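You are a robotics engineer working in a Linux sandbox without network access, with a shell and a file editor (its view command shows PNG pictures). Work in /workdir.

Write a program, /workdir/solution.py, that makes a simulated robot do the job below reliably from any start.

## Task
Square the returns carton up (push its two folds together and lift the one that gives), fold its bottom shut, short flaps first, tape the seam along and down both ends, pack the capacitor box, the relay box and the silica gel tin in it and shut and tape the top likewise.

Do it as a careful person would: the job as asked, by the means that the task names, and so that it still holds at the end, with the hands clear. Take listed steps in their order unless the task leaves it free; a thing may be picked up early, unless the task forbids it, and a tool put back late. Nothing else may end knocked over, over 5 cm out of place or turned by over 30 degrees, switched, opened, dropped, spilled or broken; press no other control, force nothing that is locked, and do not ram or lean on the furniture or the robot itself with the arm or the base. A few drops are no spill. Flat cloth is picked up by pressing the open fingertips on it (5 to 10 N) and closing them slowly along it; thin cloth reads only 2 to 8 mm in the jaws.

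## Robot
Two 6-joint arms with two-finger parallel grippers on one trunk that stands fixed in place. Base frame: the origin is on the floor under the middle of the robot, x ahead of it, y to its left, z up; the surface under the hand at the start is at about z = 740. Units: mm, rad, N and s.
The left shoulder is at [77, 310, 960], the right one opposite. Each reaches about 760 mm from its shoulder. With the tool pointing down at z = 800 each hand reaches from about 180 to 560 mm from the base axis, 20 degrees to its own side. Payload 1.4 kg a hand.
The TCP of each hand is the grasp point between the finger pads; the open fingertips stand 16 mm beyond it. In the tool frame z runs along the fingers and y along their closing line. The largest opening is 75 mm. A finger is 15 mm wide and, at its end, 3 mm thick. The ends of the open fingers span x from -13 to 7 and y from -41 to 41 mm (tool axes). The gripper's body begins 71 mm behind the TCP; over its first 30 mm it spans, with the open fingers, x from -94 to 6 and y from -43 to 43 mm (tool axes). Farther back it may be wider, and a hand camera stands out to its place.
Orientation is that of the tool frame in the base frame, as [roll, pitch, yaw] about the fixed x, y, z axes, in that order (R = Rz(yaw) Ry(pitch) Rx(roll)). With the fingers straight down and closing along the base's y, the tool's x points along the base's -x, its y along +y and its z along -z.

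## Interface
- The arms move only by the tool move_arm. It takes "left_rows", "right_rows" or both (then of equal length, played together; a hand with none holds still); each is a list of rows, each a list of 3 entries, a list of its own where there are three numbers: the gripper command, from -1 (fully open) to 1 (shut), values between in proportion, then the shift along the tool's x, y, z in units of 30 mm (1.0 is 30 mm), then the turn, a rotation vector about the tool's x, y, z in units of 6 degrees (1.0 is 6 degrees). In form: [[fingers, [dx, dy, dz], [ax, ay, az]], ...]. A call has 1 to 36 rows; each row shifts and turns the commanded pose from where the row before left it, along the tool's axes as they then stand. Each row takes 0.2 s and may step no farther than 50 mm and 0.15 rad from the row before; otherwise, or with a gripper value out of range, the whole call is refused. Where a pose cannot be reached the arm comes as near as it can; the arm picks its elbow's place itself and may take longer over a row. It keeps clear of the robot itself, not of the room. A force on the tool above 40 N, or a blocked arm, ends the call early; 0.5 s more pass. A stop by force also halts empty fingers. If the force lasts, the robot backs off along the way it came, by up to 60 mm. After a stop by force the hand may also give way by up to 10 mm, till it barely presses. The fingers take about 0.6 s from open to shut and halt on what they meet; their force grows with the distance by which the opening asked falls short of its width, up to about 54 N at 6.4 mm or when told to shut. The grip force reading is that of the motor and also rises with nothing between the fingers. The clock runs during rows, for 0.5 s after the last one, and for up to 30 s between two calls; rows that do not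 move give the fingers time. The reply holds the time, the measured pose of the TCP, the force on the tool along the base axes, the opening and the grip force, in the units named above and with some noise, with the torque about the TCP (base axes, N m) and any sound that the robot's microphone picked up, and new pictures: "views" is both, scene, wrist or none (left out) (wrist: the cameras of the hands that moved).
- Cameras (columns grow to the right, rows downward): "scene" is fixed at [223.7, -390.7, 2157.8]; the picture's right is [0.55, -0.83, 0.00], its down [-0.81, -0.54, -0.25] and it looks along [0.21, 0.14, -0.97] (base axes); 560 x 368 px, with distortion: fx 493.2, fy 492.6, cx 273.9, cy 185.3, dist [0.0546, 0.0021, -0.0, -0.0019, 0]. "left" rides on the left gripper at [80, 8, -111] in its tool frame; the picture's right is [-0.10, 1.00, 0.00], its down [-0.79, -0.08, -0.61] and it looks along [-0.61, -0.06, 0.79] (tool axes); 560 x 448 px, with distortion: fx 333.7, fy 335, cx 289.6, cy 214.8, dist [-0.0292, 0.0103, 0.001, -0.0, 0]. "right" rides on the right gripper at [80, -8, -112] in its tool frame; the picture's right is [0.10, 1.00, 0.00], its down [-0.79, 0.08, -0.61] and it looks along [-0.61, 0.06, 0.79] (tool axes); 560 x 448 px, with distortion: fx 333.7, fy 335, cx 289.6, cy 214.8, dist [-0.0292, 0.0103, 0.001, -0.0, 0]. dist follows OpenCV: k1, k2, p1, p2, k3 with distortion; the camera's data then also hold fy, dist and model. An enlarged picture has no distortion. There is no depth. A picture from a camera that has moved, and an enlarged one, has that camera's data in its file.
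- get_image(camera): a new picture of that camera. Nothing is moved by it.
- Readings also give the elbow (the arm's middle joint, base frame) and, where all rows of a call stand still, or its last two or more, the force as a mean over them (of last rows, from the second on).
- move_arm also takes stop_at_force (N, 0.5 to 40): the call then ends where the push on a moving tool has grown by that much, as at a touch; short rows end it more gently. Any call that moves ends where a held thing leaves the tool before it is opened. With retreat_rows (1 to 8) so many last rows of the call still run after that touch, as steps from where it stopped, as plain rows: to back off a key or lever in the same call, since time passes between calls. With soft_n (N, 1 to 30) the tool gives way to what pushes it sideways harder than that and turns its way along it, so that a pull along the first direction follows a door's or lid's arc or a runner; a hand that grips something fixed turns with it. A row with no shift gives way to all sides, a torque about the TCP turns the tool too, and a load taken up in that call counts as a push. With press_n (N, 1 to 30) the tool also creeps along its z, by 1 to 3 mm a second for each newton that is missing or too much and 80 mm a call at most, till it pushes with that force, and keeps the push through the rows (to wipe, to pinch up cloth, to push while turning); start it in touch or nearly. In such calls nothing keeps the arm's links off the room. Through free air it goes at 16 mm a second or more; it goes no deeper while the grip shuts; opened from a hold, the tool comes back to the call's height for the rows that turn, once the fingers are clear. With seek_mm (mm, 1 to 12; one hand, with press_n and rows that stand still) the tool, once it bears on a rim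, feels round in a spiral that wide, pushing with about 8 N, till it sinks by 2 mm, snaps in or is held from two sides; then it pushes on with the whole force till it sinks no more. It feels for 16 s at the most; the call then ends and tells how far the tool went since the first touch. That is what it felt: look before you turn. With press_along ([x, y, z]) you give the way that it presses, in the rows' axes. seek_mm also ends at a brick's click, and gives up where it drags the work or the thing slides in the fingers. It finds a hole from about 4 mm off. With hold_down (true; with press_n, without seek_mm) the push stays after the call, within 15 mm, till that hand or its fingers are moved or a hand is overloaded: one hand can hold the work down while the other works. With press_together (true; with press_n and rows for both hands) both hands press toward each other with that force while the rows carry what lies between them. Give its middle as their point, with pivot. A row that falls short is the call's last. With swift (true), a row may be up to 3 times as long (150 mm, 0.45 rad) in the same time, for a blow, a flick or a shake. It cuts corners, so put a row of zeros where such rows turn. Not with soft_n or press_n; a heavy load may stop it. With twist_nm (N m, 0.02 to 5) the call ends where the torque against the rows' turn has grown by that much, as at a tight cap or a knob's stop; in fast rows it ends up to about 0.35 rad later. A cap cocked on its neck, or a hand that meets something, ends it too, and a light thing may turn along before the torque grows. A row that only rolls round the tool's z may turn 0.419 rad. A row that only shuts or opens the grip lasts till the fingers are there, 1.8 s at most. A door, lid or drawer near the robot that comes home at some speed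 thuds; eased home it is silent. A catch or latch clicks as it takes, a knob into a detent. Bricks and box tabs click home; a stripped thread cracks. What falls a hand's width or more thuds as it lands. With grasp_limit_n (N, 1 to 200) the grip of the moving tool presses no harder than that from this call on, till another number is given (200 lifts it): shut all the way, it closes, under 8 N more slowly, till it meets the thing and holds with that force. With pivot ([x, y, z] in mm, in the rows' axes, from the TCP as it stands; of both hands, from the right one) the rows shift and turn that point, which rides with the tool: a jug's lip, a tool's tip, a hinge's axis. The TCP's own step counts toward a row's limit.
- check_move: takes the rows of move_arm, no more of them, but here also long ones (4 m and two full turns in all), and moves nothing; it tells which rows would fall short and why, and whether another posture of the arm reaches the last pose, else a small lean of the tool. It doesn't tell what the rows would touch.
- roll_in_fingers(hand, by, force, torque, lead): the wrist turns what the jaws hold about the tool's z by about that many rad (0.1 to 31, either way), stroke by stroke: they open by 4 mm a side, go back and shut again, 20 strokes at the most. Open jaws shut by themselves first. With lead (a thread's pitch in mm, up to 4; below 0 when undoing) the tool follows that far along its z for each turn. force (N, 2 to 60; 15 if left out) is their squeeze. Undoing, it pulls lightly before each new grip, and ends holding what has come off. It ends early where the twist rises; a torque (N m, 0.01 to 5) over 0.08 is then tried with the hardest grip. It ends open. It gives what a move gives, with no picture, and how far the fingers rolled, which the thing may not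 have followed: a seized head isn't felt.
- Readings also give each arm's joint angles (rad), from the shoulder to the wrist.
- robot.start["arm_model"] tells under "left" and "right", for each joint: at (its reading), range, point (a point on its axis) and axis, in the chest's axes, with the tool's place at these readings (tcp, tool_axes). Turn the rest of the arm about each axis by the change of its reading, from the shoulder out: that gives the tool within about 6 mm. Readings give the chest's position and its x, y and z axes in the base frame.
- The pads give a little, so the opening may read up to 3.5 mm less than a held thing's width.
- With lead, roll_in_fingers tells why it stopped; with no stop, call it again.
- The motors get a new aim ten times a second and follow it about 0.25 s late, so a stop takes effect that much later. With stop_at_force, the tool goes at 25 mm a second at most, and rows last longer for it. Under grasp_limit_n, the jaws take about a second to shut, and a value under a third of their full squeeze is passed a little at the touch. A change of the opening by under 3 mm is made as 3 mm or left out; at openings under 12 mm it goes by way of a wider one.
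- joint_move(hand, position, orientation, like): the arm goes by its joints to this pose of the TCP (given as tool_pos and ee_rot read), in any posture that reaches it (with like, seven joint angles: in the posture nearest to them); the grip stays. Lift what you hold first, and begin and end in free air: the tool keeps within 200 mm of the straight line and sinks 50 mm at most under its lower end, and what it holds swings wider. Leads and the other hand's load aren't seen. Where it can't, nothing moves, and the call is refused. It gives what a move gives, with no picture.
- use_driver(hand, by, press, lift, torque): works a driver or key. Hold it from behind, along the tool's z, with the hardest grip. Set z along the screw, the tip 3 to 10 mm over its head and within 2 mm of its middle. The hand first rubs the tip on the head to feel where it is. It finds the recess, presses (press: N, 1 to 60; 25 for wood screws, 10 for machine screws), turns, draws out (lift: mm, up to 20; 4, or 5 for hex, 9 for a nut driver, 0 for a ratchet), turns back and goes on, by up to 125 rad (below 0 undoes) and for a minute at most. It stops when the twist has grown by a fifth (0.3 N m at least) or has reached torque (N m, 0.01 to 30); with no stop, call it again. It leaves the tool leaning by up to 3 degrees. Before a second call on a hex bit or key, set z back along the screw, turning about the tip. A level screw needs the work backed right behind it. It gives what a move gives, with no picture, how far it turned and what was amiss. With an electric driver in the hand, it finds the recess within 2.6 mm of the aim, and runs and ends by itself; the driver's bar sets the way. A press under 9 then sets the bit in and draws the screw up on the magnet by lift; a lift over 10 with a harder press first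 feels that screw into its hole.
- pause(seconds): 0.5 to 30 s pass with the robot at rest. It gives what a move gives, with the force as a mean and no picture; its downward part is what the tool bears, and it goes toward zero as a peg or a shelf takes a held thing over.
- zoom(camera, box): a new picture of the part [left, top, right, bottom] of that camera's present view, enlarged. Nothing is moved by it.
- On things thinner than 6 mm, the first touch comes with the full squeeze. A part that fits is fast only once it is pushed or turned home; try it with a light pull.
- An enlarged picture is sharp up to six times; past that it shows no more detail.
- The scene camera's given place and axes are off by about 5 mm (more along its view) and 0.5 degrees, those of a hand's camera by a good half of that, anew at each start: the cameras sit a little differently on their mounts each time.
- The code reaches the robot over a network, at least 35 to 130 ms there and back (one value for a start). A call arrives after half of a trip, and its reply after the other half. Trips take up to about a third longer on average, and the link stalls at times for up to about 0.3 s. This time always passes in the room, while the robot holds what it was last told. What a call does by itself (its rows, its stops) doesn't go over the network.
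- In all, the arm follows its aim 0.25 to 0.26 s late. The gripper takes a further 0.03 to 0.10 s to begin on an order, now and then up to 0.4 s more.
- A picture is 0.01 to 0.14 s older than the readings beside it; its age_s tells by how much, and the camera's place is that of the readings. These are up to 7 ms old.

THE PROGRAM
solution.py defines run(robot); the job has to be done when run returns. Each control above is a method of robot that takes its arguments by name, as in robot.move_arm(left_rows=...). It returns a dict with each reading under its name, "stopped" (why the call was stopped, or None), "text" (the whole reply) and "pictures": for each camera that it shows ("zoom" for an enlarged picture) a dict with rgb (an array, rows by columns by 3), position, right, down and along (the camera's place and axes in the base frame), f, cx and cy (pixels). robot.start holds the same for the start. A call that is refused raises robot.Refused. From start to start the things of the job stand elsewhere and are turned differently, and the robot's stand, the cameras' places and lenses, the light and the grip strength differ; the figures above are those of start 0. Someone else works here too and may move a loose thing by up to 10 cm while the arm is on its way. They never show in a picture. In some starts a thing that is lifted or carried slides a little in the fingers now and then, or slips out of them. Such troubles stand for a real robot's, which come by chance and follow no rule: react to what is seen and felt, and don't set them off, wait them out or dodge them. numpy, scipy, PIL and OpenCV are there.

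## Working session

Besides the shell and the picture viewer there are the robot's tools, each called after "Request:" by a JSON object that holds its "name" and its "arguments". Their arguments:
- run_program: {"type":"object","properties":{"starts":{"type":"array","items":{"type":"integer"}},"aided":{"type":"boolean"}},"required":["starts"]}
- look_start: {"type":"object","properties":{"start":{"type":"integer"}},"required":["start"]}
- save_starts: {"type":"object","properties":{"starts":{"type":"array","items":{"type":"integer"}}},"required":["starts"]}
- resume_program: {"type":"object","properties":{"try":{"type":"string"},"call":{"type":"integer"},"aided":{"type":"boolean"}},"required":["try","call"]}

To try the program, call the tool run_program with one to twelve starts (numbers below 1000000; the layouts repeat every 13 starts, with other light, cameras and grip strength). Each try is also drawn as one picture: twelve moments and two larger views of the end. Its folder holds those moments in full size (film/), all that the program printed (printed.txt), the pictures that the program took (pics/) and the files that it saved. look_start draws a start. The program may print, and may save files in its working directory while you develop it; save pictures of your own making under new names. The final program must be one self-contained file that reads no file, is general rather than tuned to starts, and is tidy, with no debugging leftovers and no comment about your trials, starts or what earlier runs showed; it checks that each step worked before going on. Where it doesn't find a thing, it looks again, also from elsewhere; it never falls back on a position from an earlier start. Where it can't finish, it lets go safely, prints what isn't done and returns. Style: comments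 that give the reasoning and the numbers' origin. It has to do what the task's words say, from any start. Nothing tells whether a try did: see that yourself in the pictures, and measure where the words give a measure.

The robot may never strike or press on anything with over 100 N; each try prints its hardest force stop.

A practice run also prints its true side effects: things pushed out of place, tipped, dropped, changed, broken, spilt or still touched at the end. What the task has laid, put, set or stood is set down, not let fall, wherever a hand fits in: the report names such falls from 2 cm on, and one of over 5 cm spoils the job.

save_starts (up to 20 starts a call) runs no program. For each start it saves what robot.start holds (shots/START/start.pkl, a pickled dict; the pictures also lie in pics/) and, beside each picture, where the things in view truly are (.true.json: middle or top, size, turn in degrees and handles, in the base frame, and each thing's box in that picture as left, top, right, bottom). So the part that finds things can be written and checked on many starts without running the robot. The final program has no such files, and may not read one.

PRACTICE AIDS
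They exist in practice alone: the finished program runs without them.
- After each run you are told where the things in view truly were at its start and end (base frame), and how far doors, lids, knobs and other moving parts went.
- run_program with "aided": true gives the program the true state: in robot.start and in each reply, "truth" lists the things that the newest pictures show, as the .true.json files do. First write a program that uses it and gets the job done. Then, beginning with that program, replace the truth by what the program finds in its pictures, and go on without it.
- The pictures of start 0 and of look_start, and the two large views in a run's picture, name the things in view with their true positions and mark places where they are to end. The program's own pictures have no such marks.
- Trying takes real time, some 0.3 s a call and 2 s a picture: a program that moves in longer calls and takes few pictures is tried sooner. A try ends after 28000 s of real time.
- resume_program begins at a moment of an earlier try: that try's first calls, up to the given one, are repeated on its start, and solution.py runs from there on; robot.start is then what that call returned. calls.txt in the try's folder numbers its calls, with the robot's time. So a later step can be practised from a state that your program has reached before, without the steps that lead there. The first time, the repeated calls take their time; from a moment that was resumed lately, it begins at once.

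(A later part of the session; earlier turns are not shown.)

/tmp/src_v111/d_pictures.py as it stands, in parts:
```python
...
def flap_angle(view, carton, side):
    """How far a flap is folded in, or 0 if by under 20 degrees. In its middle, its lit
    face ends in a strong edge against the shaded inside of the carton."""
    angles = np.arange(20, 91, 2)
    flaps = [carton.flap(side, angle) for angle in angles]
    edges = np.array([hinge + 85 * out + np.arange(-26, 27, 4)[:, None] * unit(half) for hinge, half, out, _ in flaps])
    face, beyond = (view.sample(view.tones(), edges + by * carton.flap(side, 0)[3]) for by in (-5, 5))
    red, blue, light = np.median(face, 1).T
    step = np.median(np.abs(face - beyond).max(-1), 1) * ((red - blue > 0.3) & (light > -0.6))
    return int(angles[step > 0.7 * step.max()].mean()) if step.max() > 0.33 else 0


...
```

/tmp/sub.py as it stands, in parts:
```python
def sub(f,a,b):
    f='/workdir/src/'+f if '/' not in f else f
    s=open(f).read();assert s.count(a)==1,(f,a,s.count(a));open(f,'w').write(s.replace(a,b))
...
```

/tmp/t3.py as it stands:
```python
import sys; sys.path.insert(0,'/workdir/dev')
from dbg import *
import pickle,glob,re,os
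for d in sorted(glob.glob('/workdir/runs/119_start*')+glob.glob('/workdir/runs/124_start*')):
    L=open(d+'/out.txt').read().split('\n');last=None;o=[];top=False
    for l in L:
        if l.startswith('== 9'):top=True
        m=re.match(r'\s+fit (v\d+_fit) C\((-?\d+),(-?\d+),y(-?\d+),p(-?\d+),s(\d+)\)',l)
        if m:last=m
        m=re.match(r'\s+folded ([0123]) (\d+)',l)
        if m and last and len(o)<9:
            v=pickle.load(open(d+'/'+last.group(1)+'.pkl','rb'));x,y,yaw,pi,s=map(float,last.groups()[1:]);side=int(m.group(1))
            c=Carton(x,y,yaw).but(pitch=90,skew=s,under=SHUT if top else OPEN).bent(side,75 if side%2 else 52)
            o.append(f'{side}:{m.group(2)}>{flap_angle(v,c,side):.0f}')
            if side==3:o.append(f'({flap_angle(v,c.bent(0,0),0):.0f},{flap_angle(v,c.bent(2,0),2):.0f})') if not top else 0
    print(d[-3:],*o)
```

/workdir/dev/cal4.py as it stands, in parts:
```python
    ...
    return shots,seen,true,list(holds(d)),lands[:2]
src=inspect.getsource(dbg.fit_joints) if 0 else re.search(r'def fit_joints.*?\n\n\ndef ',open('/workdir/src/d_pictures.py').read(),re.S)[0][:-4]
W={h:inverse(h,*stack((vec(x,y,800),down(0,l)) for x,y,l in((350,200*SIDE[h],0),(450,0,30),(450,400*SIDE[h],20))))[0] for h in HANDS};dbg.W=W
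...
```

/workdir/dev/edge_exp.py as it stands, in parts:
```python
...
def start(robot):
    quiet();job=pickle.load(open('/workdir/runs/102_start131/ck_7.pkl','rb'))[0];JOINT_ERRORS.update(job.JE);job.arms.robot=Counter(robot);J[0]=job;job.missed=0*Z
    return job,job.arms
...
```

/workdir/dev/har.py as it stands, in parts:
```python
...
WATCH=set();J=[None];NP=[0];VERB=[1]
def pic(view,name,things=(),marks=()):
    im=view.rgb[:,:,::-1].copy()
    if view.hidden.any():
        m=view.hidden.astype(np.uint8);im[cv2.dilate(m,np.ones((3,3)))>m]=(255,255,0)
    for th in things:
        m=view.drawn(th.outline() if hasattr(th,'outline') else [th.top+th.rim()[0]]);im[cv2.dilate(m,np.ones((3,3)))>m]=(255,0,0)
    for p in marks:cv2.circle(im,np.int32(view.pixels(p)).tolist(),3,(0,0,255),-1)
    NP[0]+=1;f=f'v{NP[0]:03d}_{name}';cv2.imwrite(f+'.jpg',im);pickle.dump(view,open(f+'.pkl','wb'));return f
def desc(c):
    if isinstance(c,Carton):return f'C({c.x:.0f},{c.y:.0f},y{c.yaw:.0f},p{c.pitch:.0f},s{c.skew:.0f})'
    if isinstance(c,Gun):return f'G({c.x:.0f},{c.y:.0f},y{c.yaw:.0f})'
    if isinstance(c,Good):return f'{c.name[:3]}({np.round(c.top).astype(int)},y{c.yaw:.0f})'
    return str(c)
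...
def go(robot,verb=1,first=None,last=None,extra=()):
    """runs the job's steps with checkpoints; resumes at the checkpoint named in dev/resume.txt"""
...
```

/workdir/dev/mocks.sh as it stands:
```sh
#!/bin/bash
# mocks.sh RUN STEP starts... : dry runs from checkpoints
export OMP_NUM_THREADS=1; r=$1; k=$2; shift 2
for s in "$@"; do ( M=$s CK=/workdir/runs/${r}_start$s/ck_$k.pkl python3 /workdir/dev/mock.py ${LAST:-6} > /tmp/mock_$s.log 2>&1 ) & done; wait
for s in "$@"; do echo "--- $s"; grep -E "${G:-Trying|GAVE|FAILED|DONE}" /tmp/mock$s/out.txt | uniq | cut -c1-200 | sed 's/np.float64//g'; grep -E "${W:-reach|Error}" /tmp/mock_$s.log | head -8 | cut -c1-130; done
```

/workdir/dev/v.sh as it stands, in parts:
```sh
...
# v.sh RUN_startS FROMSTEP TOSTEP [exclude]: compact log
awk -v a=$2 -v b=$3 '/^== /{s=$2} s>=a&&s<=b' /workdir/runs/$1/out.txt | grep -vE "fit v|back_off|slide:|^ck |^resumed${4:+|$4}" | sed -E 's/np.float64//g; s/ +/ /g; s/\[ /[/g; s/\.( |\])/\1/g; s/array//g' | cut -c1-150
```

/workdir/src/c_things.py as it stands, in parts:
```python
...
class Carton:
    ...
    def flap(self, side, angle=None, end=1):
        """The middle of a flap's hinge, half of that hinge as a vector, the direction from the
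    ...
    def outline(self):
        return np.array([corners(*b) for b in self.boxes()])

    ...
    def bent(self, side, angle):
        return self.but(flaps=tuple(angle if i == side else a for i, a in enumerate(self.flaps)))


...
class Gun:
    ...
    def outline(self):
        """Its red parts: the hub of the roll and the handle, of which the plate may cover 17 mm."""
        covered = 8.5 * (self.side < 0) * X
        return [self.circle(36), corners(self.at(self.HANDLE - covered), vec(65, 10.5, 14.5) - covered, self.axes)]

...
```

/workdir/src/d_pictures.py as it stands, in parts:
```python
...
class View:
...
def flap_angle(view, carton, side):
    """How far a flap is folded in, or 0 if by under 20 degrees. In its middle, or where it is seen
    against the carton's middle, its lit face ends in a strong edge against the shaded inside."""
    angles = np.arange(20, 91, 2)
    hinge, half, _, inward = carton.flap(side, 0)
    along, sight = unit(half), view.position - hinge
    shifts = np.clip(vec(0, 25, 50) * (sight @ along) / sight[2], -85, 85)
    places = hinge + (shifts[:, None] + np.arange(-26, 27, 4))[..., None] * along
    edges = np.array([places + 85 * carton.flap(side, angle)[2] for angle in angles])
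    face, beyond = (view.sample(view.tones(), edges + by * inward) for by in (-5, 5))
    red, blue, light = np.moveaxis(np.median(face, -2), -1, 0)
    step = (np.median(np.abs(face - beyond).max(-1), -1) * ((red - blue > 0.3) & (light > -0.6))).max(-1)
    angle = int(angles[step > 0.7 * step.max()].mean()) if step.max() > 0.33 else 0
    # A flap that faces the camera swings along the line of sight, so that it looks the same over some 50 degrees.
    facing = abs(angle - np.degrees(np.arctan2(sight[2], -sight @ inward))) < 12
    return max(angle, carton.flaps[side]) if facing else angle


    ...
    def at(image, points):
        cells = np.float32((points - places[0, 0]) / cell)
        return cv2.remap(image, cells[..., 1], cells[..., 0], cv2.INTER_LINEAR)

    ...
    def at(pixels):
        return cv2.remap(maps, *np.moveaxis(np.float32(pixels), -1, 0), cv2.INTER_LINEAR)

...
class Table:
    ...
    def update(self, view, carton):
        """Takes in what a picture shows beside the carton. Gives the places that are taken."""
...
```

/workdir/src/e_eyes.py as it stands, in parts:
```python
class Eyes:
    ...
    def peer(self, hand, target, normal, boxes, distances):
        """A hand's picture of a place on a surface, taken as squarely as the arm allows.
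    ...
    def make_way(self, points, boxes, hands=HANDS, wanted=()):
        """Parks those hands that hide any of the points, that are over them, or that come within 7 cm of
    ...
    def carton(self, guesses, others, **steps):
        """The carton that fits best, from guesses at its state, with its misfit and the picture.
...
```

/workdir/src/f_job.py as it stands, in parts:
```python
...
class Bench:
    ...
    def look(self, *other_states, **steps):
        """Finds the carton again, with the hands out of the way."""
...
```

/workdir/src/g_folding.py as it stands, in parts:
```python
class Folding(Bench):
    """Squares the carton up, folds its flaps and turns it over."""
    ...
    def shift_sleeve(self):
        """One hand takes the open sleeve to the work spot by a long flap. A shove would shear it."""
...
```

```bash
cd /workdir && export OMP_NUM_THREADS=1 && python3 - <<'E'
import sys; sys.path.insert(0,'dev')
from sub import *
sub('d_pictures.py','''    edges = np.array([places + 85 * carton.flap(side, angle)[2] for angle in angles])''','''    edges = np.vstack([places + 85 * carton.flap(side, angle)[2] for angle in angles])''')
sub('d_pictures.py','''    red, blue, light = np.moveaxis(np.median(face, -2), -1, 0)
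    step = (np.median(np.abs(face - beyond).max(-1), -1) * ((red - blue > 0.3) & (light > -0.6))).max(-1)
''','''    red, blue, light = np.median(face, 1).T
    step = (np.median(np.abs(face - beyond).max(-1), 1) * ((red - blue > 0.3) & (light > -0.6))).reshape(-1, 3).max(1)
''')
E
python3 /tmp/t3.py 2>&1 | tail -22; python3 dev/ck.py 124 563 3;python3 dev/ck.py 124 559 4; python3 dev/ck.py 124 157 4;  python3 dev/ck.py 124 524 12
cat > dev/flap_exp.py <<'E'
import sys; sys.path.insert(0,'/workdir/dev')
from har import *
_rf=Folding.read_flaps
def rf(s,*sides):
    c0=s.carton;v=s.look(skew=4);c=s.carton
    boxes = s.boxes() + c.but(flaps=OPEN).boxes()
    s.eyes.make_way(c.outline(), boxes, ["left"])
    w=s.eyes.peer("right", c.at(0, 0, c.top() + 20), Z, boxes, (120, 160, 200))
    print('   peer',pic(w,'peer',[c]),desc(c),[(k,flap_angle(v,c,k),flap_angle(w,c,k),flap_angle(w,c.bent(k,0),k)) for k in range(4)])
    _rf(s,*sides)
Folding.read_flaps=rf
def run(robot):
    j=go(robot,last=6) if robot.start['clock']<800 else go(robot,last=14)
E
cp dev/flap_exp.py solution.py
```

```text
157 3:72>71 (0,84) 1:73>75 2:52>52 0:37>52 0:41>52 0:38>52 0:38>52 0:39>52
160 3:81>81 (0,0) 1:79>79 2:55>53 0:71>71 3:71>71 1:72>72 2:52>52 0:65>63
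161 3:76>76 (0,0) 1:75>75 2:51>52 0:60>61 3:76>76 1:70>69 2:51>51 0:62>60
162 3:61>75 (0,0) 1:74>74 2:53>53 0:59>59 3:64>75 1:69>69 2:53>53 0:62>60
163 3:74>75 (0,0) 1:74>74 2:52>52 0:68>67 3:78>78 1:70>70 2:52>52 0:66>66
164 3:61>75 (0,0) 1:78>78 2:52>52 0:57>56 3:63>75 1:72>72 2:52>51 0:56>61
165 3:77>77 (0,0) 1:76>76 2:53>53 0:60>61 3:78>79 1:72>72 2:52>52 0:63>62
166 3:82>82 (0,0) 1:77>76 2:52>52 0:63>64 3:73>77 1:64>65 2:52>51 0:60>59
167 3:80>79 (0,0) 1:77>77 2:52>52 0:59>59 3:78>78 1:71>71 2:51>51 0:64>64
168 3:72>72 (0,0) 1:80>79 2:52>53 0:72>72 3:66>66 1:78>78 2:51>51 0:68>69
169 3:82>82 (0,0) 1:79>79 2:53>52 0:67>66 3:70>73 1:80>80 2:51>52 0:62>61
171 3:78>78 (0,0) 1:76>76 2:52>52 0:57>57 3:76>76 1:61>61 2:52>52 0:56>57
157
507 3:79>79 (0,0) 1:52>75 2:52>53 0:64>60 3:72>72 1:55>75 2:51>51 0:61>62
511
513 3:57>75 (0,0) 1:74>74 2:52>53 0:58>57 3:60>75 1:69>69 2:52>52 0:55>56
520 3:74>74 (0,0) 1:69>69 2:53>52 0:84>72 3:67>67 1:45>75 3:68>68 1:47>75
524 3:73>73 (0,0) 1:48>75 2:53>55 0:60>55
557 3:75>75 (0,66) 1:46>75 2:52>52 0:0>0 0:62>61 3:71>71 1:49>75 2:52>53
558 3:51>75 (0,0) 1:77>77 2:52>52 0:77>73 3:48>47 1:71>71 2:52>52 0:75>70
559 3:76>76 (0,0) 1:70>70 2:51>54 0:0>58 0:0>58 0:0>58 0:0>58 0:0>58
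563
call 109 clock 222.2 ['109 223.0 s check_move\n']
call 118 clock 236.7 ['118 237.4 s check_move\n']
call 137 clock 272.8 ['137 273.7 s check_move\n']
call 482 clock 939.0 ['482 939.1 s check_move\n']
```

```bash
cd /workdir && export OMP_NUM_THREADS=1 && python3 - <<'E'
import sys; sys.path.insert(0,'dev')
from sub import *
sub('d_pictures.py','''    angles = np.arange(20, 91, 2)
    hinge, half, _, inward''','''    angles = np.arange(20, 65 if side == FAR else 91, 2)  # beyond that, a short flap's edge can pass for the far flap's
    hinge, half, _, inward''')
E
python3 /tmp/t3.py 2>&1 | tail -22 | grep -E "^(157|557|559|524)"
cat > dev/flap_exp.py <<'E'
import sys; sys.path.insert(0,'/workdir/dev')
from har import *
_rf=Folding.read_flaps
def rf(s,*sides):
    _rf(s,*sides)
    if NEAR in sides or LEFT in sides:
        c=s.carton;boxes = s.boxes() + c.but(flaps=OPEN).boxes()
        s.eyes.make_way(c.outline(), boxes, ["left"])
        w=s.eyes.peer("right", c.at(0, 0, c.top() + 20), Z, boxes, (120, 160, 200))
        print('   peer',pic(w,'peer',[c]),desc(c),[(k,flap_angle(w,c.bent(k,0),k)) for k in range(4)])
Folding.read_flaps=rf
_tu=Folding.true_up;N=[0]
def tu(s):
    if not N[0]:N[0]=1;s.shift_sleeve()
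    _tu(s)
if os.environ.get('M') or 1:Folding.true_up=tu
def run(robot):
    WATCH.update(['twist','flare','shift_sleeve','fold_short_flaps','bend','fold_long_flap','tape','tip_over','put_good','take_good']);go(robot)
E
cp dev/flap_exp.py solution.py; W="Error" G="Trying|GAVE|FAILED|DONE|peer|COLL|WARN arms|Error" dev/mocks.sh 124 3 563 157 2>&1 | head -30
```

```text
157 3:72>71 (0,0) 1:73>75 2:52>52 0:37>52 0:41>52 0:38>52 0:38>52 0:39>52
157
524 3:73>73 (0,0) 1:48>75 2:53>55 0:60>55
557 3:75>75 (0,0) 1:46>75 2:52>52 0:0>0 0:62>61 3:71>71 1:49>75 2:52>53
559 3:76>76 (0,0) 1:70>70 2:51>54 0:0>58 0:0>58 0:0>58 0:0>58 0:0>58
--- 563
FAILED square it up ValueError("could not convert string to float: 'Error'")
ValueError: could not convert string to float: 'Error'
GAVE UP square it up
mock end ValueError: could not convert 
ValueError: could not convert string to float: 'Error'
--- 157
FAILED square it up ValueError("could not convert string to float: 'Error'")
ValueError: could not convert string to float: 'Error'
GAVE UP square it up
mock end ValueError: could not convert 
ValueError: could not convert string to float: 'Error'
```

```bash
cd /workdir && export OMP_NUM_THREADS=1 && G="Trying|GAVE|FAILED|DONE|peer|COLL|WARN arms|Error|shift_sl" dev/mocks.sh 124 3 563 157 2>&1 | grep -v "WARN reach" | head -30
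```

```text
--- 563
  shift_sleeve:178 t=231 | l [ 353 -194  983] e=[ 1 -1  1] F=[ 1  0 -1] w=3.0
   peer v018_peer C(424,-255,y-0,p90,s90) [(0, 0), (1, 0), (2, 0), (3, 0)]
   peer v019_peer C(424,-255,y-0,p90,s90) [(0, 0), (1, 0), (2, 0), (3, 0)]
WARN arms -53
   peer v020_peer C(420,-265,y-1,p90,s90) [(0, 0), (1, 80), (2, 0), (3, 0)]
   peer v021_peer C(420,-265,y-1,p90,s90) [(0, 0), (1, 80), (2, 0), (3, 0)]
WARN arms -54
DONE
--- 157
  shift_sleeve:178 t=259 | l [ 364 -174  981] e=[ 0  0 -1] F=[0 0 0] w=3.0
   peer v020_peer C(450,-190,y5,p90,s90) [(0, 0), (1, 0), (2, 0), (3, 0)]
   peer v021_peer C(450,-190,y5,p90,s90) [(0, 0), (1, 0), (2, 0), (3, 0)]
   peer v022_peer C(450,-190,y5,p90,s90) [(0, 0), (1, 0), (2, 0), (3, 45)]
   peer v023_peer C(450,-190,y5,p90,s90) [(0, 0), (1, 0), (2, 0), (3, 45)]
DONE
```

```bash
cd /workdir && grep -B6 -A2 -m1 "WARN arms" /tmp/mock563/out.txt | cut -c1-150 | sed 's/np.float64//g'
```

```text
WARN reach right -0.12 [ 88.6  -5.2 142.1 -28.2 -66.2 -42.8]
     @ [-136,-58,52] sh [-35,21,-17] F [-2,1,3] t [-1,-3,-13] e [-28,9,0] rip 28 
WARN reach right -0.12 [ 88.6  -4.5 142.8 -29.5 -66.2 -42.8]
     @ [-136,-67,52] sh [-35,21,-17] F [-2,1,3] t [-1,-3,-13] e [-28,9,0] rip 29 
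  tape:293 t=515 | l [ 412 -111  957] e=[ 1 -1  1] F=[ 1  0 -1] w=3.0
WARN reach right -0.11 [ 88.2  -4.  141.9 -30.7 -65.4 -41.2]
WARN arms -53
WARN hits right -5 ball 40 row 6 of 7
  put_gun:155 t=531 | r [ 404 -587  746] e=[0 0 0] F=[ 0  2 -2] w=3.0
```

Request:
{"name": "run_program", "arguments": {"starts": [157,563,559,557,524,511,558,520], "aided": true}}

```text
start 157: the program ran to its end; ended at 2220 s after 1047 calls; force stops 0; side effects: none; picture: runs/125_start157/film.png
truly, at the start (base frame, mm): returns carton middle [414.0, -127.0, 742.0], turned -115.0 degrees; capacitor box middle [470.0, 149.0, 769.0], turned 34.0 degrees; returns carton inside top [374.0, -108.0, 828.0], turned -115.0 degrees; relay box middle [350.0, 190.0, 766.0], turned -103.0 degrees; silica gel tin middle [309.0, 97.0, 768.0], turned 163.0 degrees; returns carton back wall middle [341.0, -281.0, 752.0], turned to 178.0 degrees (shut 90.0, open 0.0); returns carton back bottom flap middle [257.0, -240.0, 752.0], turned to 0.0 degrees (shut 90.0, open 0.0); returns board middle [348.0, 191.0, 744.0], turned -103.0 degrees; returns carton front bottom flap middle [330.0, -87.0, 742.0], turned to 0.0 degrees (shut 90.0, open 0.0); returns carton right wall middle [326.0, -312.0, 745.0], turned to 2.0 degrees (shut 90.0, open 0.0); returns carton left wall middle [429.0, -95.0, 749.0], turned to 2.0 degrees (shut 90.0, open 0.0); returns carton right bottom flap middle [245.0, -274.0, 745.0], turned to -0.0 degrees (shut 90.0, open 0.0); returns carton left bottom flap middle [348.0, -57.0, 749.0], turned to 0.0 degrees (shut 90.0, open 0.0); returns carton back top flap middle [426.0, -321.0, 752.0], turned to 0.0 degrees (shut 90.0, open 0.0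); returns carton front top flap middle [499.0, -168.0, 742.0], turned to 0.0 degrees (shut 90.0, open 0.0); returns carton right top flap middle [407.0, -351.0, 745.0], turned to -0.0 degrees (shut 90.0, open 0.0)
truly, at the end (base frame, mm): returns carton middle [513.0, -108.0, 792.0], turned -54.0 degrees; returns carton left wall middle [372.0, -62.0, 792.0], turned to 89.2 degrees (shut 90.0, open 0.0); returns carton left top flap middle [398.0, -97.0, 839.0], turned to 89.9 degrees (shut 90.0, open 0.0); returns carton left bottom flap middle [398.0, -97.0, 745.0], turned to 89.7 degrees (shut 90.0, open 0.0); returns board middle [348.0, 191.0, 744.0], turned -103.0 degrees; returns carton back top flap middle [409.0, -187.0, 843.0], turned to 90.2 degrees (shut 90.0, open 0.0); returns carton front top flap middle [479.0, -134.0, 843.0], turned to 89.9 degrees (shut 90.0, open 0.0); returns carton right top flap middle [490.0, -224.0, 839.0], turned to 89.9 degrees (shut 90.0, open 0.0); returns carton front bottom flap middle [479.0, -134.0, 742.0], turned to 90.0 degrees (shut 90.0, open 0.0); returns carton back bottom flap middle [409.0, -187.0, 742.0], turned to 90.0 degrees (shut 90.0, open 0.0); returns carton back wall middle [375.0, -213.0, 792.0], turned to 90.8 degrees (shut 90.0, open 0.0); returns carton right wall middle [516.0, -259.0, 792.0], turned to 89.2 degrees (shut 90.0, open 0.0); red tape gun middle [383.0, -550.0, 769.0], turned -14.0 degrees
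truly, parts that move: returns carton back wall turns from 90 (shut) to 0 (open) degrees: 178 at the start, 52.4 to 178 on the way, 90.8 at the end; returns carton back bottom flap turns from 90 (shut) to 0 (open) degrees: 0 at the start, -10.4 to 90.3 on the way, 90 at the end; returns carton front bottom flap turns from 90 (shut) to 0 (open) degrees: 0 at the start, -8.4 to 90.3 on the way, 90 at the end; returns carton right wall turns from 90 (shut) to 0 (open) degrees: 2 at the start, 2 to 127.6 on the way, 89.2 at the end; returns carton left wall turns from 90 (shut) to 0 (open) degrees: 2 at the start, 2 to 127.6 on the way, 89.2 at the end; returns carton right bottom flap turns from 90 (shut) to 0 (open) degrees: -0 at the start, -3.7 to 128.9 on the way, 89.7 at the end; returns carton left bottom flap turns from 90 (shut) to 0 (open) degrees: 0 at the start, -19.2 to 119.4 on the way, 89.7 at the end; returns carton back top flap turns from 90 (shut) to 0 (open) degrees: 0 at the start, -1.9 to 90.3 on the way, 90.2 at the end

start 563: the program ran to its end; ended at 1525 s after 719 calls; force stops 0; side effects: none; picture: runs/125_start563/film.png
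truly, at the start (base frame, mm): returns carton middle [429.0, -274.0, 742.0], turned -98.0 degrees; capacitor box middle [499.0, -38.0, 769.0], turned -115.0 degrees; returns carton inside top [385.0, -268.0, 828.0], turned -98.0 degrees; relay box middle [448.0, 64.0, 766.0], turned -110.0 degrees; silica gel tin middle [293.0, 137.0, 763.0], turned 147.0 degrees; returns carton front bottom flap middle [336.0, -261.0, 742.0], turned to 0.0 degrees (shut 90.0, open 0.0); returns carton left bottom flap middle [345.0, -227.0, 749.0], turned to 0.0 degrees (shut 90.0, open 0.0); returns carton back bottom flap middle [312.0, -429.0, 752.0], turned to 0.0 degrees (shut 90.0, open 0.0); returns carton left wall middle [434.0, -239.0, 749.0], turned to 2.0 degrees (shut 90.0, open 0.0); returns carton right bottom flap middle [311.0, -464.0, 745.0], turned to -0.0 degrees (shut 90.0, open 0.0); returns carton back wall middle [405.0, -442.0, 752.0], turned to 178.0 degrees (shut 90.0, open 0.0); returns carton left top flap middle [523.0, -252.0, 749.0], turned to 0.0 degrees (shut 90.0, open 0.0); returns carton front top flap middle [522.0, -288.0, 742.0], turned to 0.0 degrees (shut 90.0, open 0.0); returns carton back top flap middle [498.0, -456.0, 752.0], turned to 0.0 degrees (shut 90.0, open 0.0); returns board middle [446.0, 65.0, 744.0], turned -110.0 degrees
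truly, at the end (base frame, mm): returns carton middle [500.0, -147.0, 792.0], turned -48.0 degrees; red tape gun middle [443.0, -701.0, 769.0], turned 8.0 degrees; returns board middle [446.0, 65.0, 744.0], turned -110.0 degrees; returns carton left top flap middle [383.0, -146.0, 839.0], turned to 90.0 degrees (shut 90.0, open 0.0); returns carton left wall middle [354.0, -114.0, 792.0], turned to 89.8 degrees (shut 90.0, open 0.0); returns carton front top flap middle [468.0, -176.0, 843.0], turned to 90.3 degrees (shut 90.0, open 0.0)
truly, parts that move: returns carton front bottom flap turns from 90 (shut) to 0 (open) degrees: 0 at the start, -9.9 to 90.3 on the way, 90 at the end; returns carton left bottom flap turns from 90 (shut) to 0 (open) degrees: 0 at the start, -20.2 to 121.2 on the way, 89.7 at the end; returns carton back bottom flap turns from 90 (shut) to 0 (open) degrees: 0 at the start, -11 to 90.3 on the way, 90 at the end; returns carton left wall turns from 90 (shut) to 0 (open) degrees: 2 at the start, 2 to 130 on the way, 89.8 at the end; returns carton right bottom flap turns from 90 (shut) to 0 (open) degrees: -0 at the start, -0 to 122 on the way, 89.7 at the end; returns carton back wall turns from 90 (shut) to 0 (open) degrees: 178 at the start, 50 to 178 on the way, 90.2 at the end; returns carton left top flap turns from 90 (shut) to 0 (open) degrees: 0 at the start, -2.3 to 107.9 on the way, 90 at the end; returns carton front top flap turns from 90 (shut) to 0 (open) degrees: 0 at the start, -18.9 to 90.3 on the way, 90.3 at the end

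start 559: the program ran to its end; ended at 1390 s after 647 calls; force stops 0; side effects: none; picture: runs/125_start559/film.png
truly, at the start (base frame, mm): returns carton middle [520.0, -148.0, 742.0], turned -115.0 degrees; capacitor box middle [608.0, 157.0, 769.0], turned 88.0 degrees; returns carton inside top [480.0, -129.0, 828.0], turned -115.0 degrees; relay box middle [476.0, 171.0, 766.0], turned -70.0 degrees; silica gel tin middle [333.0, 102.0, 767.0], turned -41.0 degrees; returns carton back bottom flap middle [364.0, -262.0, 752.0], turned to 0.0 degrees (shut 90.0, open 0.0); returns carton front bottom flap middle [435.0, -108.0, 742.0], turned to 0.0 degrees (shut 90.0, open 0.0); returns carton left bottom flap middle [453.0, -78.0, 749.0], turned to 0.0 degrees (shut 90.0, open 0.0); returns carton right bottom flap middle [352.0, -296.0, 745.0], turned to -0.0 degrees (shut 90.0, open 0.0); returns carton back wall middle [449.0, -302.0, 752.0], turned to 178.0 degrees (shut 90.0, open 0.0); returns carton left wall middle [535.0, -116.0, 749.0], turned to 2.0 degrees (shut 90.0, open 0.0); returns carton right wall middle [434.0, -334.0, 745.0], turned to 2.0 degrees (shut 90.0, open 0.0); returns carton back top flap middle [534.0, -341.0, 752.0], turned to 0.0 degrees (shut 90.0, open 0.0); returns carton front top flap middle [605.0, -187.0, 742.0], turned to 0.0 degrees (shut 90.0, open 0.0); returns carton left top flap middle [617.0, -154.0, 749.0], turned to 0.0 degrees (shut 90.0, open 0.0); returns carton right top flap middle [516.0, -371.0, 745.0], turned to -0.0 degrees (shut 90.0, open 0.0)
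truly, at the end (base frame, mm): returns carton middle [523.0, -116.0, 792.0], turned -56.0 degrees; returns carton left wall middle [384.0, -66.0, 792.0], turned to 88.8 degrees (shut 90.0, open 0.0); returns board middle [474.0, 170.0, 744.0], turned -70.0 degrees; returns carton left top flap middle [409.0, -101.0, 839.0], turned to 90.0 degrees (shut 90.0, open 0.0); returns carton left bottom flap middle [409.0, -101.0, 745.0], turned to 89.7 degrees (shut 90.0, open 0.0); returns carton front top flap middle [488.0, -141.0, 843.0], turned to 90.3 degrees (shut 90.0, open 0.0); returns carton front bottom flap middle [488.0, -141.0, 742.0], turned to 90.0 degrees (shut 90.0, open 0.0); returns carton back top flap middle [418.0, -193.0, 843.0], turned to 90.2 degrees (shut 90.0, open 0.0); returns carton back bottom flap middle [418.0, -193.0, 742.0], turned to 90.0 degrees (shut 90.0, open 0.0); returns carton back wall middle [382.0, -217.0, 792.0], turned to 91.2 degrees (shut 90.0, open 0.0); returns carton right top flap middle [496.0, -232.0, 839.0], turned to 90.0 degrees (shut 90.0, open 0.0); returns carton right bottom flap middle [496.0, -232.0, 745.0], turned to 89.7 degrees (shut 90.0, open 0.0); red tape gun middle [478.0, -605.0, 769.0], turned -4.0 degrees; returns carton right wall middle [521.0, -267.0, 792.0], turned to 88.8 degrees (shut 90.0, open 0.0)
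truly, parts that move: returns carton back bottom flap turns from 90 (shut) to 0 (open) degrees: 0 at the start, -9.7 to 90.3 on the way, 90 at the end; returns carton front bottom flap turns from 90 (shut) to 0 (open) degrees: 0 at the start, -8.9 to 90.3 on the way, 90 at the end; returns carton left bottom flap turns from 90 (shut) to 0 (open) degrees: 0 at the start, -20 to 127.2 on the way, 89.7 at the end; returns carton right bottom flap turns from 90 (shut) to 0 (open) degrees: -0 at the start, -1.8 to 125.5 on the way, 89.7 at the end; returns carton back wall turns from 90 (shut) to 0 (open) degrees: 178 at the start, 48.9 to 178 on the way, 91.2 at the end; returns carton left wall turns from 90 (shut) to 0 (open) degrees: 2 at the start, 2 to 131.1 on the way, 88.8 at the end; returns carton right wall turns from 90 (shut) to 0 (open) degrees: 2 at the start, 2 to 131.1 on the way, 88.8 at the end; returns carton back top flap turns from 90 (shut) to 0 (open) degrees: 0 at the start, -1.6 to 90.3 on the way, 90.2 at the end

start 557: the program ran to its end; ended at 1417 s after 662 calls; force stops 0; side effects: none; picture: runs/125_start557/film.png
truly, at the start (base frame, mm): returns carton middle [520.0, -140.0, 742.0], turned -90.0 degrees; capacitor box middle [646.0, 77.0, 769.0], turned -45.0 degrees; returns carton inside top [475.0, -140.0, 828.0], turned -90.0 degrees; relay box middle [532.0, 140.0, 766.0], turned -90.0 degrees; silica gel tin middle [417.0, 123.0, 771.0], turned 75.0 degrees; returns carton left bottom flap middle [430.0, -105.0, 749.0], turned to 0.0 degrees (shut 90.0, open 0.0); returns carton front bottom flap middle [426.0, -140.0, 742.0], turned to 0.0 degrees (shut 90.0, open 0.0); returns carton back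 bottom flap middle [426.0, -310.0, 752.0], turned to 0.0 degrees (shut 90.0, open 0.0); returns carton left wall middle [520.0, -105.0, 749.0], turned to 2.0 degrees (shut 90.0, open 0.0); returns carton right bottom flap middle [430.0, -345.0, 745.0], turned to -0.0 degrees (shut 90.0, open 0.0); returns carton back wall middle [520.0, -310.0, 752.0], turned to 178.0 degrees (shut 90.0, open 0.0); returns carton right wall middle [520.0, -345.0, 745.0], turned to 2.0 degrees (shut 90.0, open 0.0); returns carton left top flap middle [610.0, -105.0, 749.0], turned to 0.0 degrees (shut 90.0, open 0.0); returns carton front top flap middle [614.0, -140.0, 742.0], turned to 0.0 degrees (shut 90.0, open 0.0); returns carton back top flap middle [614.0, -310.0, 752.0], turned to 0.0 degrees (shut 90.0, open 0.0); returns board middle [530.0, 140.0, 744.0], turned -90.0 degrees
truly, at the end (base frame, mm): returns carton middle [519.0, -127.0, 792.0], turned -55.0 degrees; returns carton left wall middle [379.0, -78.0, 792.0], turned to 88.8 degrees (shut 90.0, open 0.0); returns carton left top flap middle [404.0, -113.0, 839.0], turned to 89.9 degrees (shut 90.0, open 0.0); returns carton left bottom flap middle [404.0, -113.0, 745.0], turned to 89.7 degrees (shut 90.0, open 0.0); returns carton front top flap middle [483.0, -151.0, 843.0], turned to 90.2 degrees (shut 90.0, open 0.0); returns carton front bottom flap middle [483.0, -151.0, 742.0], turned to 90.0 degrees (shut 90.0, open 0.0); returns carton back top flap middle [413.0, -204.0, 843.0], turned to 90.2 degrees (shut 90.0, open 0.0); returns board middle [530.0, 140.0, 744.0], turned -90.0 degrees; returns carton back bottom flap middle [413.0, -204.0, 742.0], turned to 90.0 degrees (shut 90.0, open 0.0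); returns carton back wall middle [378.0, -228.0, 792.0], turned to 91.2 degrees (shut 90.0, open 0.0); returns carton right top flap middle [492.0, -243.0, 839.0], turned to 89.9 degrees (shut 90.0, open 0.0); returns carton right wall middle [518.0, -278.0, 792.0], turned to 88.8 degrees (shut 90.0, open 0.0); red tape gun middle [544.0, -587.0, 769.0], turned -1.0 degrees
truly, parts that move: returns carton left bottom flap turns from 90 (shut) to 0 (open) degrees: 0 at the start, -18.8 to 125.4 on the way, 89.7 at the end; returns carton front bottom flap turns from 90 (shut) to 0 (open) degrees: 0 at the start, -8.9 to 90.3 on the way, 90 at the end; returns carton back bottom flap turns from 90 (shut) to 0 (open) degrees: 0 at the start, -9.9 to 90.3 on the way, 90 at the end; returns carton left wall turns from 90 (shut) to 0 (open) degrees: 2 at the start, 2 to 126.6 on the way, 88.8 at the end; returns carton right bottom flap turns from 90 (shut) to 0 (open) degrees: -0 at the start, -4.8 to 126.7 on the way, 89.7 at the end; returns carton back wall turns from 90 (shut) to 0 (open) degrees: 178 at the start, 53.4 to 178 on the way, 91.2 at the end; returns carton right wall turns from 90 (shut) to 0 (open) degrees: 2 at the start, 2 to 126.6 on the way, 88.8 at the end; returns carton left top flap turns from 90 (shut) to 0 (open) degrees: 0 at the start, -0.4 to 117.9 on the way, 89.9 at the end

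start 524: the program ran to its end; ended at 1324 s after 628 calls; force stops 7, the hardest at 43 N; side effects: none; picture: runs/125_start524/film.png
truly, at the start (base frame, mm): returns carton middle [429.0, -274.0, 742.0], turned -98.0 degrees; capacitor box middle [499.0, -38.0, 769.0], turned -115.0 degrees; returns carton inside top [385.0, -268.0, 828.0], turned -98.0 degrees; relay box middle [448.0, 64.0, 766.0], turned -110.0 degrees; silica gel tin middle [293.0, 137.0, 763.0], turned 147.0 degrees; returns carton left bottom flap middle [345.0, -227.0, 749.0], turned to 0.0 degrees (shut 90.0, open 0.0); returns carton front bottom flap middle [336.0, -261.0, 742.0], turned to 0.0 degrees (shut 90.0, open 0.0); returns carton left wall middle [434.0, -239.0, 749.0], turned to 2.0 degrees (shut 90.0, open 0.0); returns carton back bottom flap middle [312.0, -429.0, 752.0], turned to 0.0 degrees (shut 90.0, open 0.0); returns carton back wall middle [405.0, -442.0, 752.0], turned to 178.0 degrees (shut 90.0, open 0.0); returns carton right bottom flap middle [311.0, -464.0, 745.0], turned to -0.0 degrees (shut 90.0, open 0.0); returns carton left top flap middle [523.0, -252.0, 749.0], turned to 0.0 degrees (shut 90.0, open 0.0); returns carton front top flap middle [522.0, -288.0, 742.0], turned to 0.0 degrees (shut 90.0, open 0.0); returns carton right wall middle [400.0, -477.0, 745.0], turned to 2.0 degrees (shut 90.0, open 0.0); returns carton back top flap middle [498.0, -456.0, 752.0], turned to 0.0 degrees (shut 90.0, open 0.0); returns carton right top flap middle [489.0, -490.0, 745.0], turned to -0.0 degrees (shut 90.0, open 0.0)
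truly, at the end (base frame, mm): returns carton middle [510.0, -236.0, 792.0], turned -88.0 degrees; capacitor box middle [391.0, -203.0, 768.0], turned -90.0 degrees; relay box middle [464.0, -212.0, 764.0], turned -89.0 degrees; returns carton right top flap middle [427.0, -361.0, 882.0], turned to 1.5 degrees (shut 90.0, open 0.0); returns board middle [446.0, 65.0, 744.0], turned -110.0 degrees; returns carton back top flap middle [338.0, -245.0, 886.0], turned to 2.7 degrees (shut 90.0, open 0.0); red tape gun middle [431.0, -536.0, 769.0], turned 50.0 degrees; returns carton right wall middle [427.0, -362.0, 792.0], turned to 88.9 degrees (shut 90.0, open 0.0); returns carton back wall middle [336.0, -245.0, 792.0], turned to 91.1 degrees (shut 90.0, open 0.0); returns carton left top flap middle [419.0, -120.0, 882.0], turned to 1.5 degrees (shut 90.0, open 0.0); returns carton left wall middle [419.0, -119.0, 792.0], turned to 88.9 degrees (shut 90.0, open 0.0); returns carton back bottom flap middle [379.0, -243.0, 742.0], turned to 90.0 degrees (shut 90.0, open 0.0)
truly, parts that move: returns carton left bottom flap turns from 90 (shut) to 0 (open) degrees: 0 at the start, -19.4 to 121.5 on the way, 89.7 at the end; returns carton front bottom flap turns from 90 (shut) to 0 (open) degrees: 0 at the start, -10.5 to 90.3 on the way, 90 at the end; returns carton left wall turns from 90 (shut) to 0 (open) degrees: 2 at the start, 2 to 127.7 on the way, 88.9 at the end; returns carton back bottom flap turns from 90 (shut) to 0 (open) degrees: 0 at the start, -10.7 to 90.3 on the way, 90 at the end; returns carton back wall turns from 90 (shut) to 0 (open) degrees: 178 at the start, 52.3 to 178 on the way, 91.1 at the end; returns carton right bottom flap turns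 from 90 (shut) to 0 (open) degrees: -0 at the start, -3.4 to 127 on the way, 89.7 at the end; returns carton left top flap turns from 90 (shut) to 0 (open) degrees: 0 at the start, -0.1 to 2.5 on the way, 1.5 at the end; returns carton front top flap turns from 90 (shut) to 0 (open) degrees: 0 at the start, -20.9 to 8.2 on the way, -7.8 at the end

start 511: the program ran to its end; ended at 1449 s after 679 calls; force stops 0; side effects: none; picture: runs/125_start511/film.png
truly, at the start (base frame, mm): returns carton middle [429.0, -274.0, 742.0], turned -98.0 degrees; capacitor box middle [499.0, -38.0, 769.0], turned -115.0 degrees; returns carton inside top [385.0, -268.0, 828.0], turned -98.0 degrees; relay box middle [448.0, 64.0, 766.0], turned -110.0 degrees; silica gel tin middle [293.0, 137.0, 763.0], turned 147.0 degrees; returns carton left bottom flap middle [345.0, -227.0, 749.0], turned to 0.0 degrees (shut 90.0, open 0.0); returns carton front bottom flap middle [336.0, -261.0, 742.0], turned to 0.0 degrees (shut 90.0, open 0.0); returns carton left wall middle [434.0, -239.0, 749.0], turned to 2.0 degrees (shut 90.0, open 0.0); returns carton back bottom flap middle [312.0, -429.0, 752.0], turned to 0.0 degrees (shut 90.0, open 0.0); returns carton left top flap middle [523.0, -252.0, 749.0], turned to 0.0 degrees (shut 90.0, open 0.0); returns carton back wall middle [405.0, -442.0, 752.0], turned to 178.0 degrees (shut 90.0, open 0.0); returns carton front top flap middle [522.0, -288.0, 742.0], turned to 0.0 degrees (shut 90.0, open 0.0); returns carton right bottom flap middle [311.0, -464.0, 745.0], turned to -0.0 degrees (shut 90.0, open 0.0); returns carton right wall middle [400.0, -477.0, 745.0], turned to 2.0 degrees (shut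 90.0, open 0.0); returns carton back top flap middle [498.0, -456.0, 752.0], turned to 0.0 degrees (shut 90.0, open 0.0); returns carton right top flap middle [489.0, -490.0, 745.0], turned to -0.0 degrees (shut 90.0, open 0.0)
truly, at the end (base frame, mm): returns carton middle [486.0, -160.0, 792.0], turned -49.0 degrees; returns carton left wall middle [341.0, -125.0, 792.0], turned to 89.0 degrees (shut 90.0, open 0.0); returns carton left top flap middle [370.0, -157.0, 839.0], turned to 90.0 degrees (shut 90.0, open 0.0); returns carton left bottom flap middle [370.0, -157.0, 745.0], turned to 89.7 degrees (shut 90.0, open 0.0); returns board middle [446.0, 65.0, 744.0], turned -110.0 degrees; returns carton front top flap middle [453.0, -188.0, 843.0], turned to 90.3 degrees (shut 90.0, open 0.0); returns carton back top flap middle [388.0, -247.0, 843.0], turned to 90.2 degrees (shut 90.0, open 0.0); returns carton front bottom flap middle [453.0, -188.0, 742.0], turned to 90.0 degrees (shut 90.0, open 0.0); returns carton back bottom flap middle [388.0, -247.0, 742.0], turned to 90.0 degrees (shut 90.0, open 0.0); returns carton back wall middle [356.0, -275.0, 792.0], turned to 91.0 degrees (shut 90.0, open 0.0); returns carton right top flap middle [471.0, -277.0, 839.0], turned to 90.0 degrees (shut 90.0, open 0.0); returns carton right wall middle [500.0, -310.0, 792.0], turned to 89.0 degrees (shut 90.0, open 0.0); red tape gun middle [454.0, -705.0, 769.0], turned 9.0 degrees
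truly, parts that move: returns carton left bottom flap turns from 90 (shut) to 0 (open) degrees: 0 at the start, -19.3 to 119.6 on the way, 89.7 at the end; returns carton front bottom flap turns from 90 (shut) to 0 (open) degrees: 0 at the start, -9.9 to 90.3 on the way, 90 at the end; returns carton left wall turns from 90 (shut) to 0 (open) degrees: 2 at the start, 2 to 126.8 on the way, 89 at the end; returns carton back bottom flap turns from 90 (shut) to 0 (open) degrees: 0 at the start, -10.8 to 90.3 on the way, 90 at the end; returns carton left top flap turns from 90 (shut) to 0 (open) degrees: 0 at the start, 0 to 107.3 on the way, 90 at the end; returns carton back wall turns from 90 (shut) to 0 (open) degrees: 178 at the start, 53.2 to 178 on the way, 91 at the end; returns carton front top flap turns from 90 (shut) to 0 (open) degrees: 0 at the start, -18.3 to 90.3 on the way, 90.3 at the end; returns carton right bottom flap turns from 90 (shut) to 0 (open) degrees: -0 at the start, -3.5 to 126.9 on the way, 89.7 at the end

start 558: the program ran to its end; ended at 1497 s after 707 calls; force stops 0; side effects: none; picture: runs/125_start558/film.png
truly, at the start (base frame, mm): returns carton middle [480.0, -142.0, 742.0], turned -91.0 degrees; capacitor box middle [714.0, 235.0, 765.0], turned -141.0 degrees; returns carton inside top [435.0, -142.0, 828.0], turned -91.0 degrees; relay box middle [562.0, 145.0, 766.0], turned -66.0 degrees; silica gel tin middle [528.0, 26.0, 768.0], turned 131.0 degrees; returns carton left bottom flap middle [390.0, -106.0, 749.0], turned to 0.0 degrees (shut 90.0, open 0.0); returns carton front bottom flap middle [386.0, -141.0, 742.0], turned to 0.0 degrees (shut 90.0, open 0.0); returns carton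 back bottom flap middle [384.0, -311.0, 752.0], turned to 0.0 degrees (shut 90.0, open 0.0); returns carton left wall middle [480.0, -107.0, 749.0], turned to 2.0 degrees (shut 90.0, open 0.0); returns carton back wall middle [478.0, -312.0, 752.0], turned to 178.0 degrees (shut 90.0, open 0.0); returns carton left top flap middle [570.0, -108.0, 749.0], turned to 0.0 degrees (shut 90.0, open 0.0); returns carton front top flap middle [573.0, -143.0, 742.0], turned to 0.0 degrees (shut 90.0, open 0.0); returns carton back top flap middle [571.0, -313.0, 752.0], turned to 0.0 degrees (shut 90.0, open 0.0)
truly, at the end (base frame, mm): returns carton middle [522.0, -118.0, 792.0], turned -50.0 degrees; red tape gun middle [549.0, -575.0, 769.0], turned -4.0 degrees; returns carton right top flap middle [506.0, -235.0, 839.0], turned to 90.0 degrees (shut 90.0, open 0.0); returns carton right wall middle [534.0, -268.0, 792.0], turned to 88.7 degrees (shut 90.0, open 0.0); returns carton back top flap middle [424.0, -203.0, 843.0], turned to 90.2 degrees (shut 90.0, open 0.0); returns carton back wall middle [390.0, -231.0, 792.0], turned to 91.3 degrees (shut 90.0, open 0.0); returns board middle [560.0, 144.0, 744.0], turned -66.0 degrees; returns carton front top flap middle [489.0, -145.0, 843.0], turned to 90.3 degrees (shut 90.0, open 0.0); returns carton back bottom flap middle [424.0, -203.0, 742.0], turned to 90.0 degrees (shut 90.0, open 0.0)
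truly, parts that move: returns carton left bottom flap turns from 90 (shut) to 0 (open) degrees: 0 at the start, -19.1 to 121.5 on the way, 89.7 at the end; returns carton front bottom flap turns from 90 (shut) to 0 (open) degrees: 0 at the start, -7 to 90.3 on the way, 90 at the end; returns carton back bottom flap turns from 90 (shut) to 0 (open) degrees: 0 at the start, -11.4 to 90.3 on the way, 90 at the end; returns carton left wall turns from 90 (shut) to 0 (open) degrees: 2 at the start, 2 to 129.8 on the way, 88.7 at the end; returns carton back wall turns from 90 (shut) to 0 (open) degrees: 178 at the start, 50.2 to 178 on the way, 91.3 at the end; returns carton left top flap turns from 90 (shut) to 0 (open) degrees: 0 at the start, 0 to 111.9 on the way, 90 at the end; returns carton front top flap turns from 90 (shut) to 0 (open) degrees: 0 at the start, -16.4 to 90.3 on the way, 90.3 at the end; returns carton back top flap turns from 90 (shut) to 0 (open) degrees: 0 at the start, -1 to 90.3 on the way, 90.2 at the end

start 520: the program ran to its end; ended at 1378 s after 650 calls; force stops 0; side effects: none; picture: runs/125_start520/film.png
truly, at the start (base frame, mm): returns carton middle [520.0, -148.0, 742.0], turned -115.0 degrees; capacitor box middle [608.0, 157.0, 769.0], turned 88.0 degrees; returns carton inside top [480.0, -129.0, 828.0], turned -115.0 degrees; relay box middle [476.0, 171.0, 766.0], turned -70.0 degrees; silica gel tin middle [333.0, 102.0, 767.0], turned -41.0 degrees; returns carton back bottom flap middle [364.0, -262.0, 752.0], turned to 0.0 degrees (shut 90.0, open 0.0); returns carton front bottom flap middle [435.0, -108.0, 742.0], turned to 0.0 degrees (shut 90.0, open 0.0); returns carton left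 bottom flap middle [453.0, -78.0, 749.0], turned to 0.0 degrees (shut 90.0, open 0.0); returns carton right bottom flap middle [352.0, -296.0, 745.0], turned to -0.0 degrees (shut 90.0, open 0.0); returns carton back wall middle [449.0, -302.0, 752.0], turned to 178.0 degrees (shut 90.0, open 0.0); returns carton left wall middle [535.0, -116.0, 749.0], turned to 2.0 degrees (shut 90.0, open 0.0); returns carton right wall middle [434.0, -334.0, 745.0], turned to 2.0 degrees (shut 90.0, open 0.0); returns carton back top flap middle [534.0, -341.0, 752.0], turned to 0.0 degrees (shut 90.0, open 0.0); returns carton front top flap middle [605.0, -187.0, 742.0], turned to 0.0 degrees (shut 90.0, open 0.0); returns carton left top flap middle [617.0, -154.0, 749.0], turned to 0.0 degrees (shut 90.0, open 0.0); returns carton right top flap middle [516.0, -371.0, 745.0], turned to -0.0 degrees (shut 90.0, open 0.0)
truly, at the end (base frame, mm): returns carton middle [523.0, -116.0, 792.0], turned -54.0 degrees; returns carton left wall middle [382.0, -69.0, 792.0], turned to 88.9 degrees (shut 90.0, open 0.0); returns carton left top flap middle [408.0, -104.0, 839.0], turned to 90.0 degrees (shut 90.0, open 0.0); returns carton left bottom flap middle [408.0, -104.0, 745.0], turned to 89.7 degrees (shut 90.0, open 0.0); returns board middle [474.0, 170.0, 744.0], turned -70.0 degrees; returns carton front top flap middle [488.0, -141.0, 843.0], turned to 90.3 degrees (shut 90.0, open 0.0); returns carton back top flap middle [419.0, -195.0, 843.0], turned to 90.2 degrees (shut 90.0, open 0.0); returns carton front bottom flap middle [488.0, -141.0, 742.0], turned to 90.0 degrees (shut 90.0, open 0.0); returns carton back bottom flap middle [419.0, -195.0, 742.0], turned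 to 90.0 degrees (shut 90.0, open 0.0); returns carton back wall middle [384.0, -220.0, 792.0], turned to 91.1 degrees (shut 90.0, open 0.0); returns carton right top flap middle [499.0, -232.0, 839.0], turned to 90.0 degrees (shut 90.0, open 0.0); returns carton right wall middle [524.0, -267.0, 792.0], turned to 88.9 degrees (shut 90.0, open 0.0); red tape gun middle [473.0, -606.0, 769.0], turned -5.0 degrees
truly, parts that move: returns carton back bottom flap turns from 90 (shut) to 0 (open) degrees: 0 at the start, -10.7 to 90.3 on the way, 90 at the end; returns carton front bottom flap turns from 90 (shut) to 0 (open) degrees: 0 at the start, -8.5 to 90.3 on the way, 90 at the end; returns carton left bottom flap turns from 90 (shut) to 0 (open) degrees: 0 at the start, -20.3 to 122 on the way, 89.7 at the end; returns carton right bottom flap turns from 90 (shut) to 0 (open) degrees: -0 at the start, -0.9 to 125.7 on the way, 89.7 at the end; returns carton back wall turns from 90 (shut) to 0 (open) degrees: 178 at the start, 46.9 to 178 on the way, 91.1 at the end; returns carton left wall turns from 90 (shut) to 0 (open) degrees: 2 at the start, 2 to 133.1 on the way, 88.9 at the end; returns carton right wall turns from 90 (shut) to 0 (open) degrees: 2 at the start, 2 to 133.1 on the way, 88.9 at the end; returns carton back top flap turns from 90 (shut) to 0 (open) degrees: 0 at the start, -1.5 to 90.3 on the way, 90.2 at the end
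```

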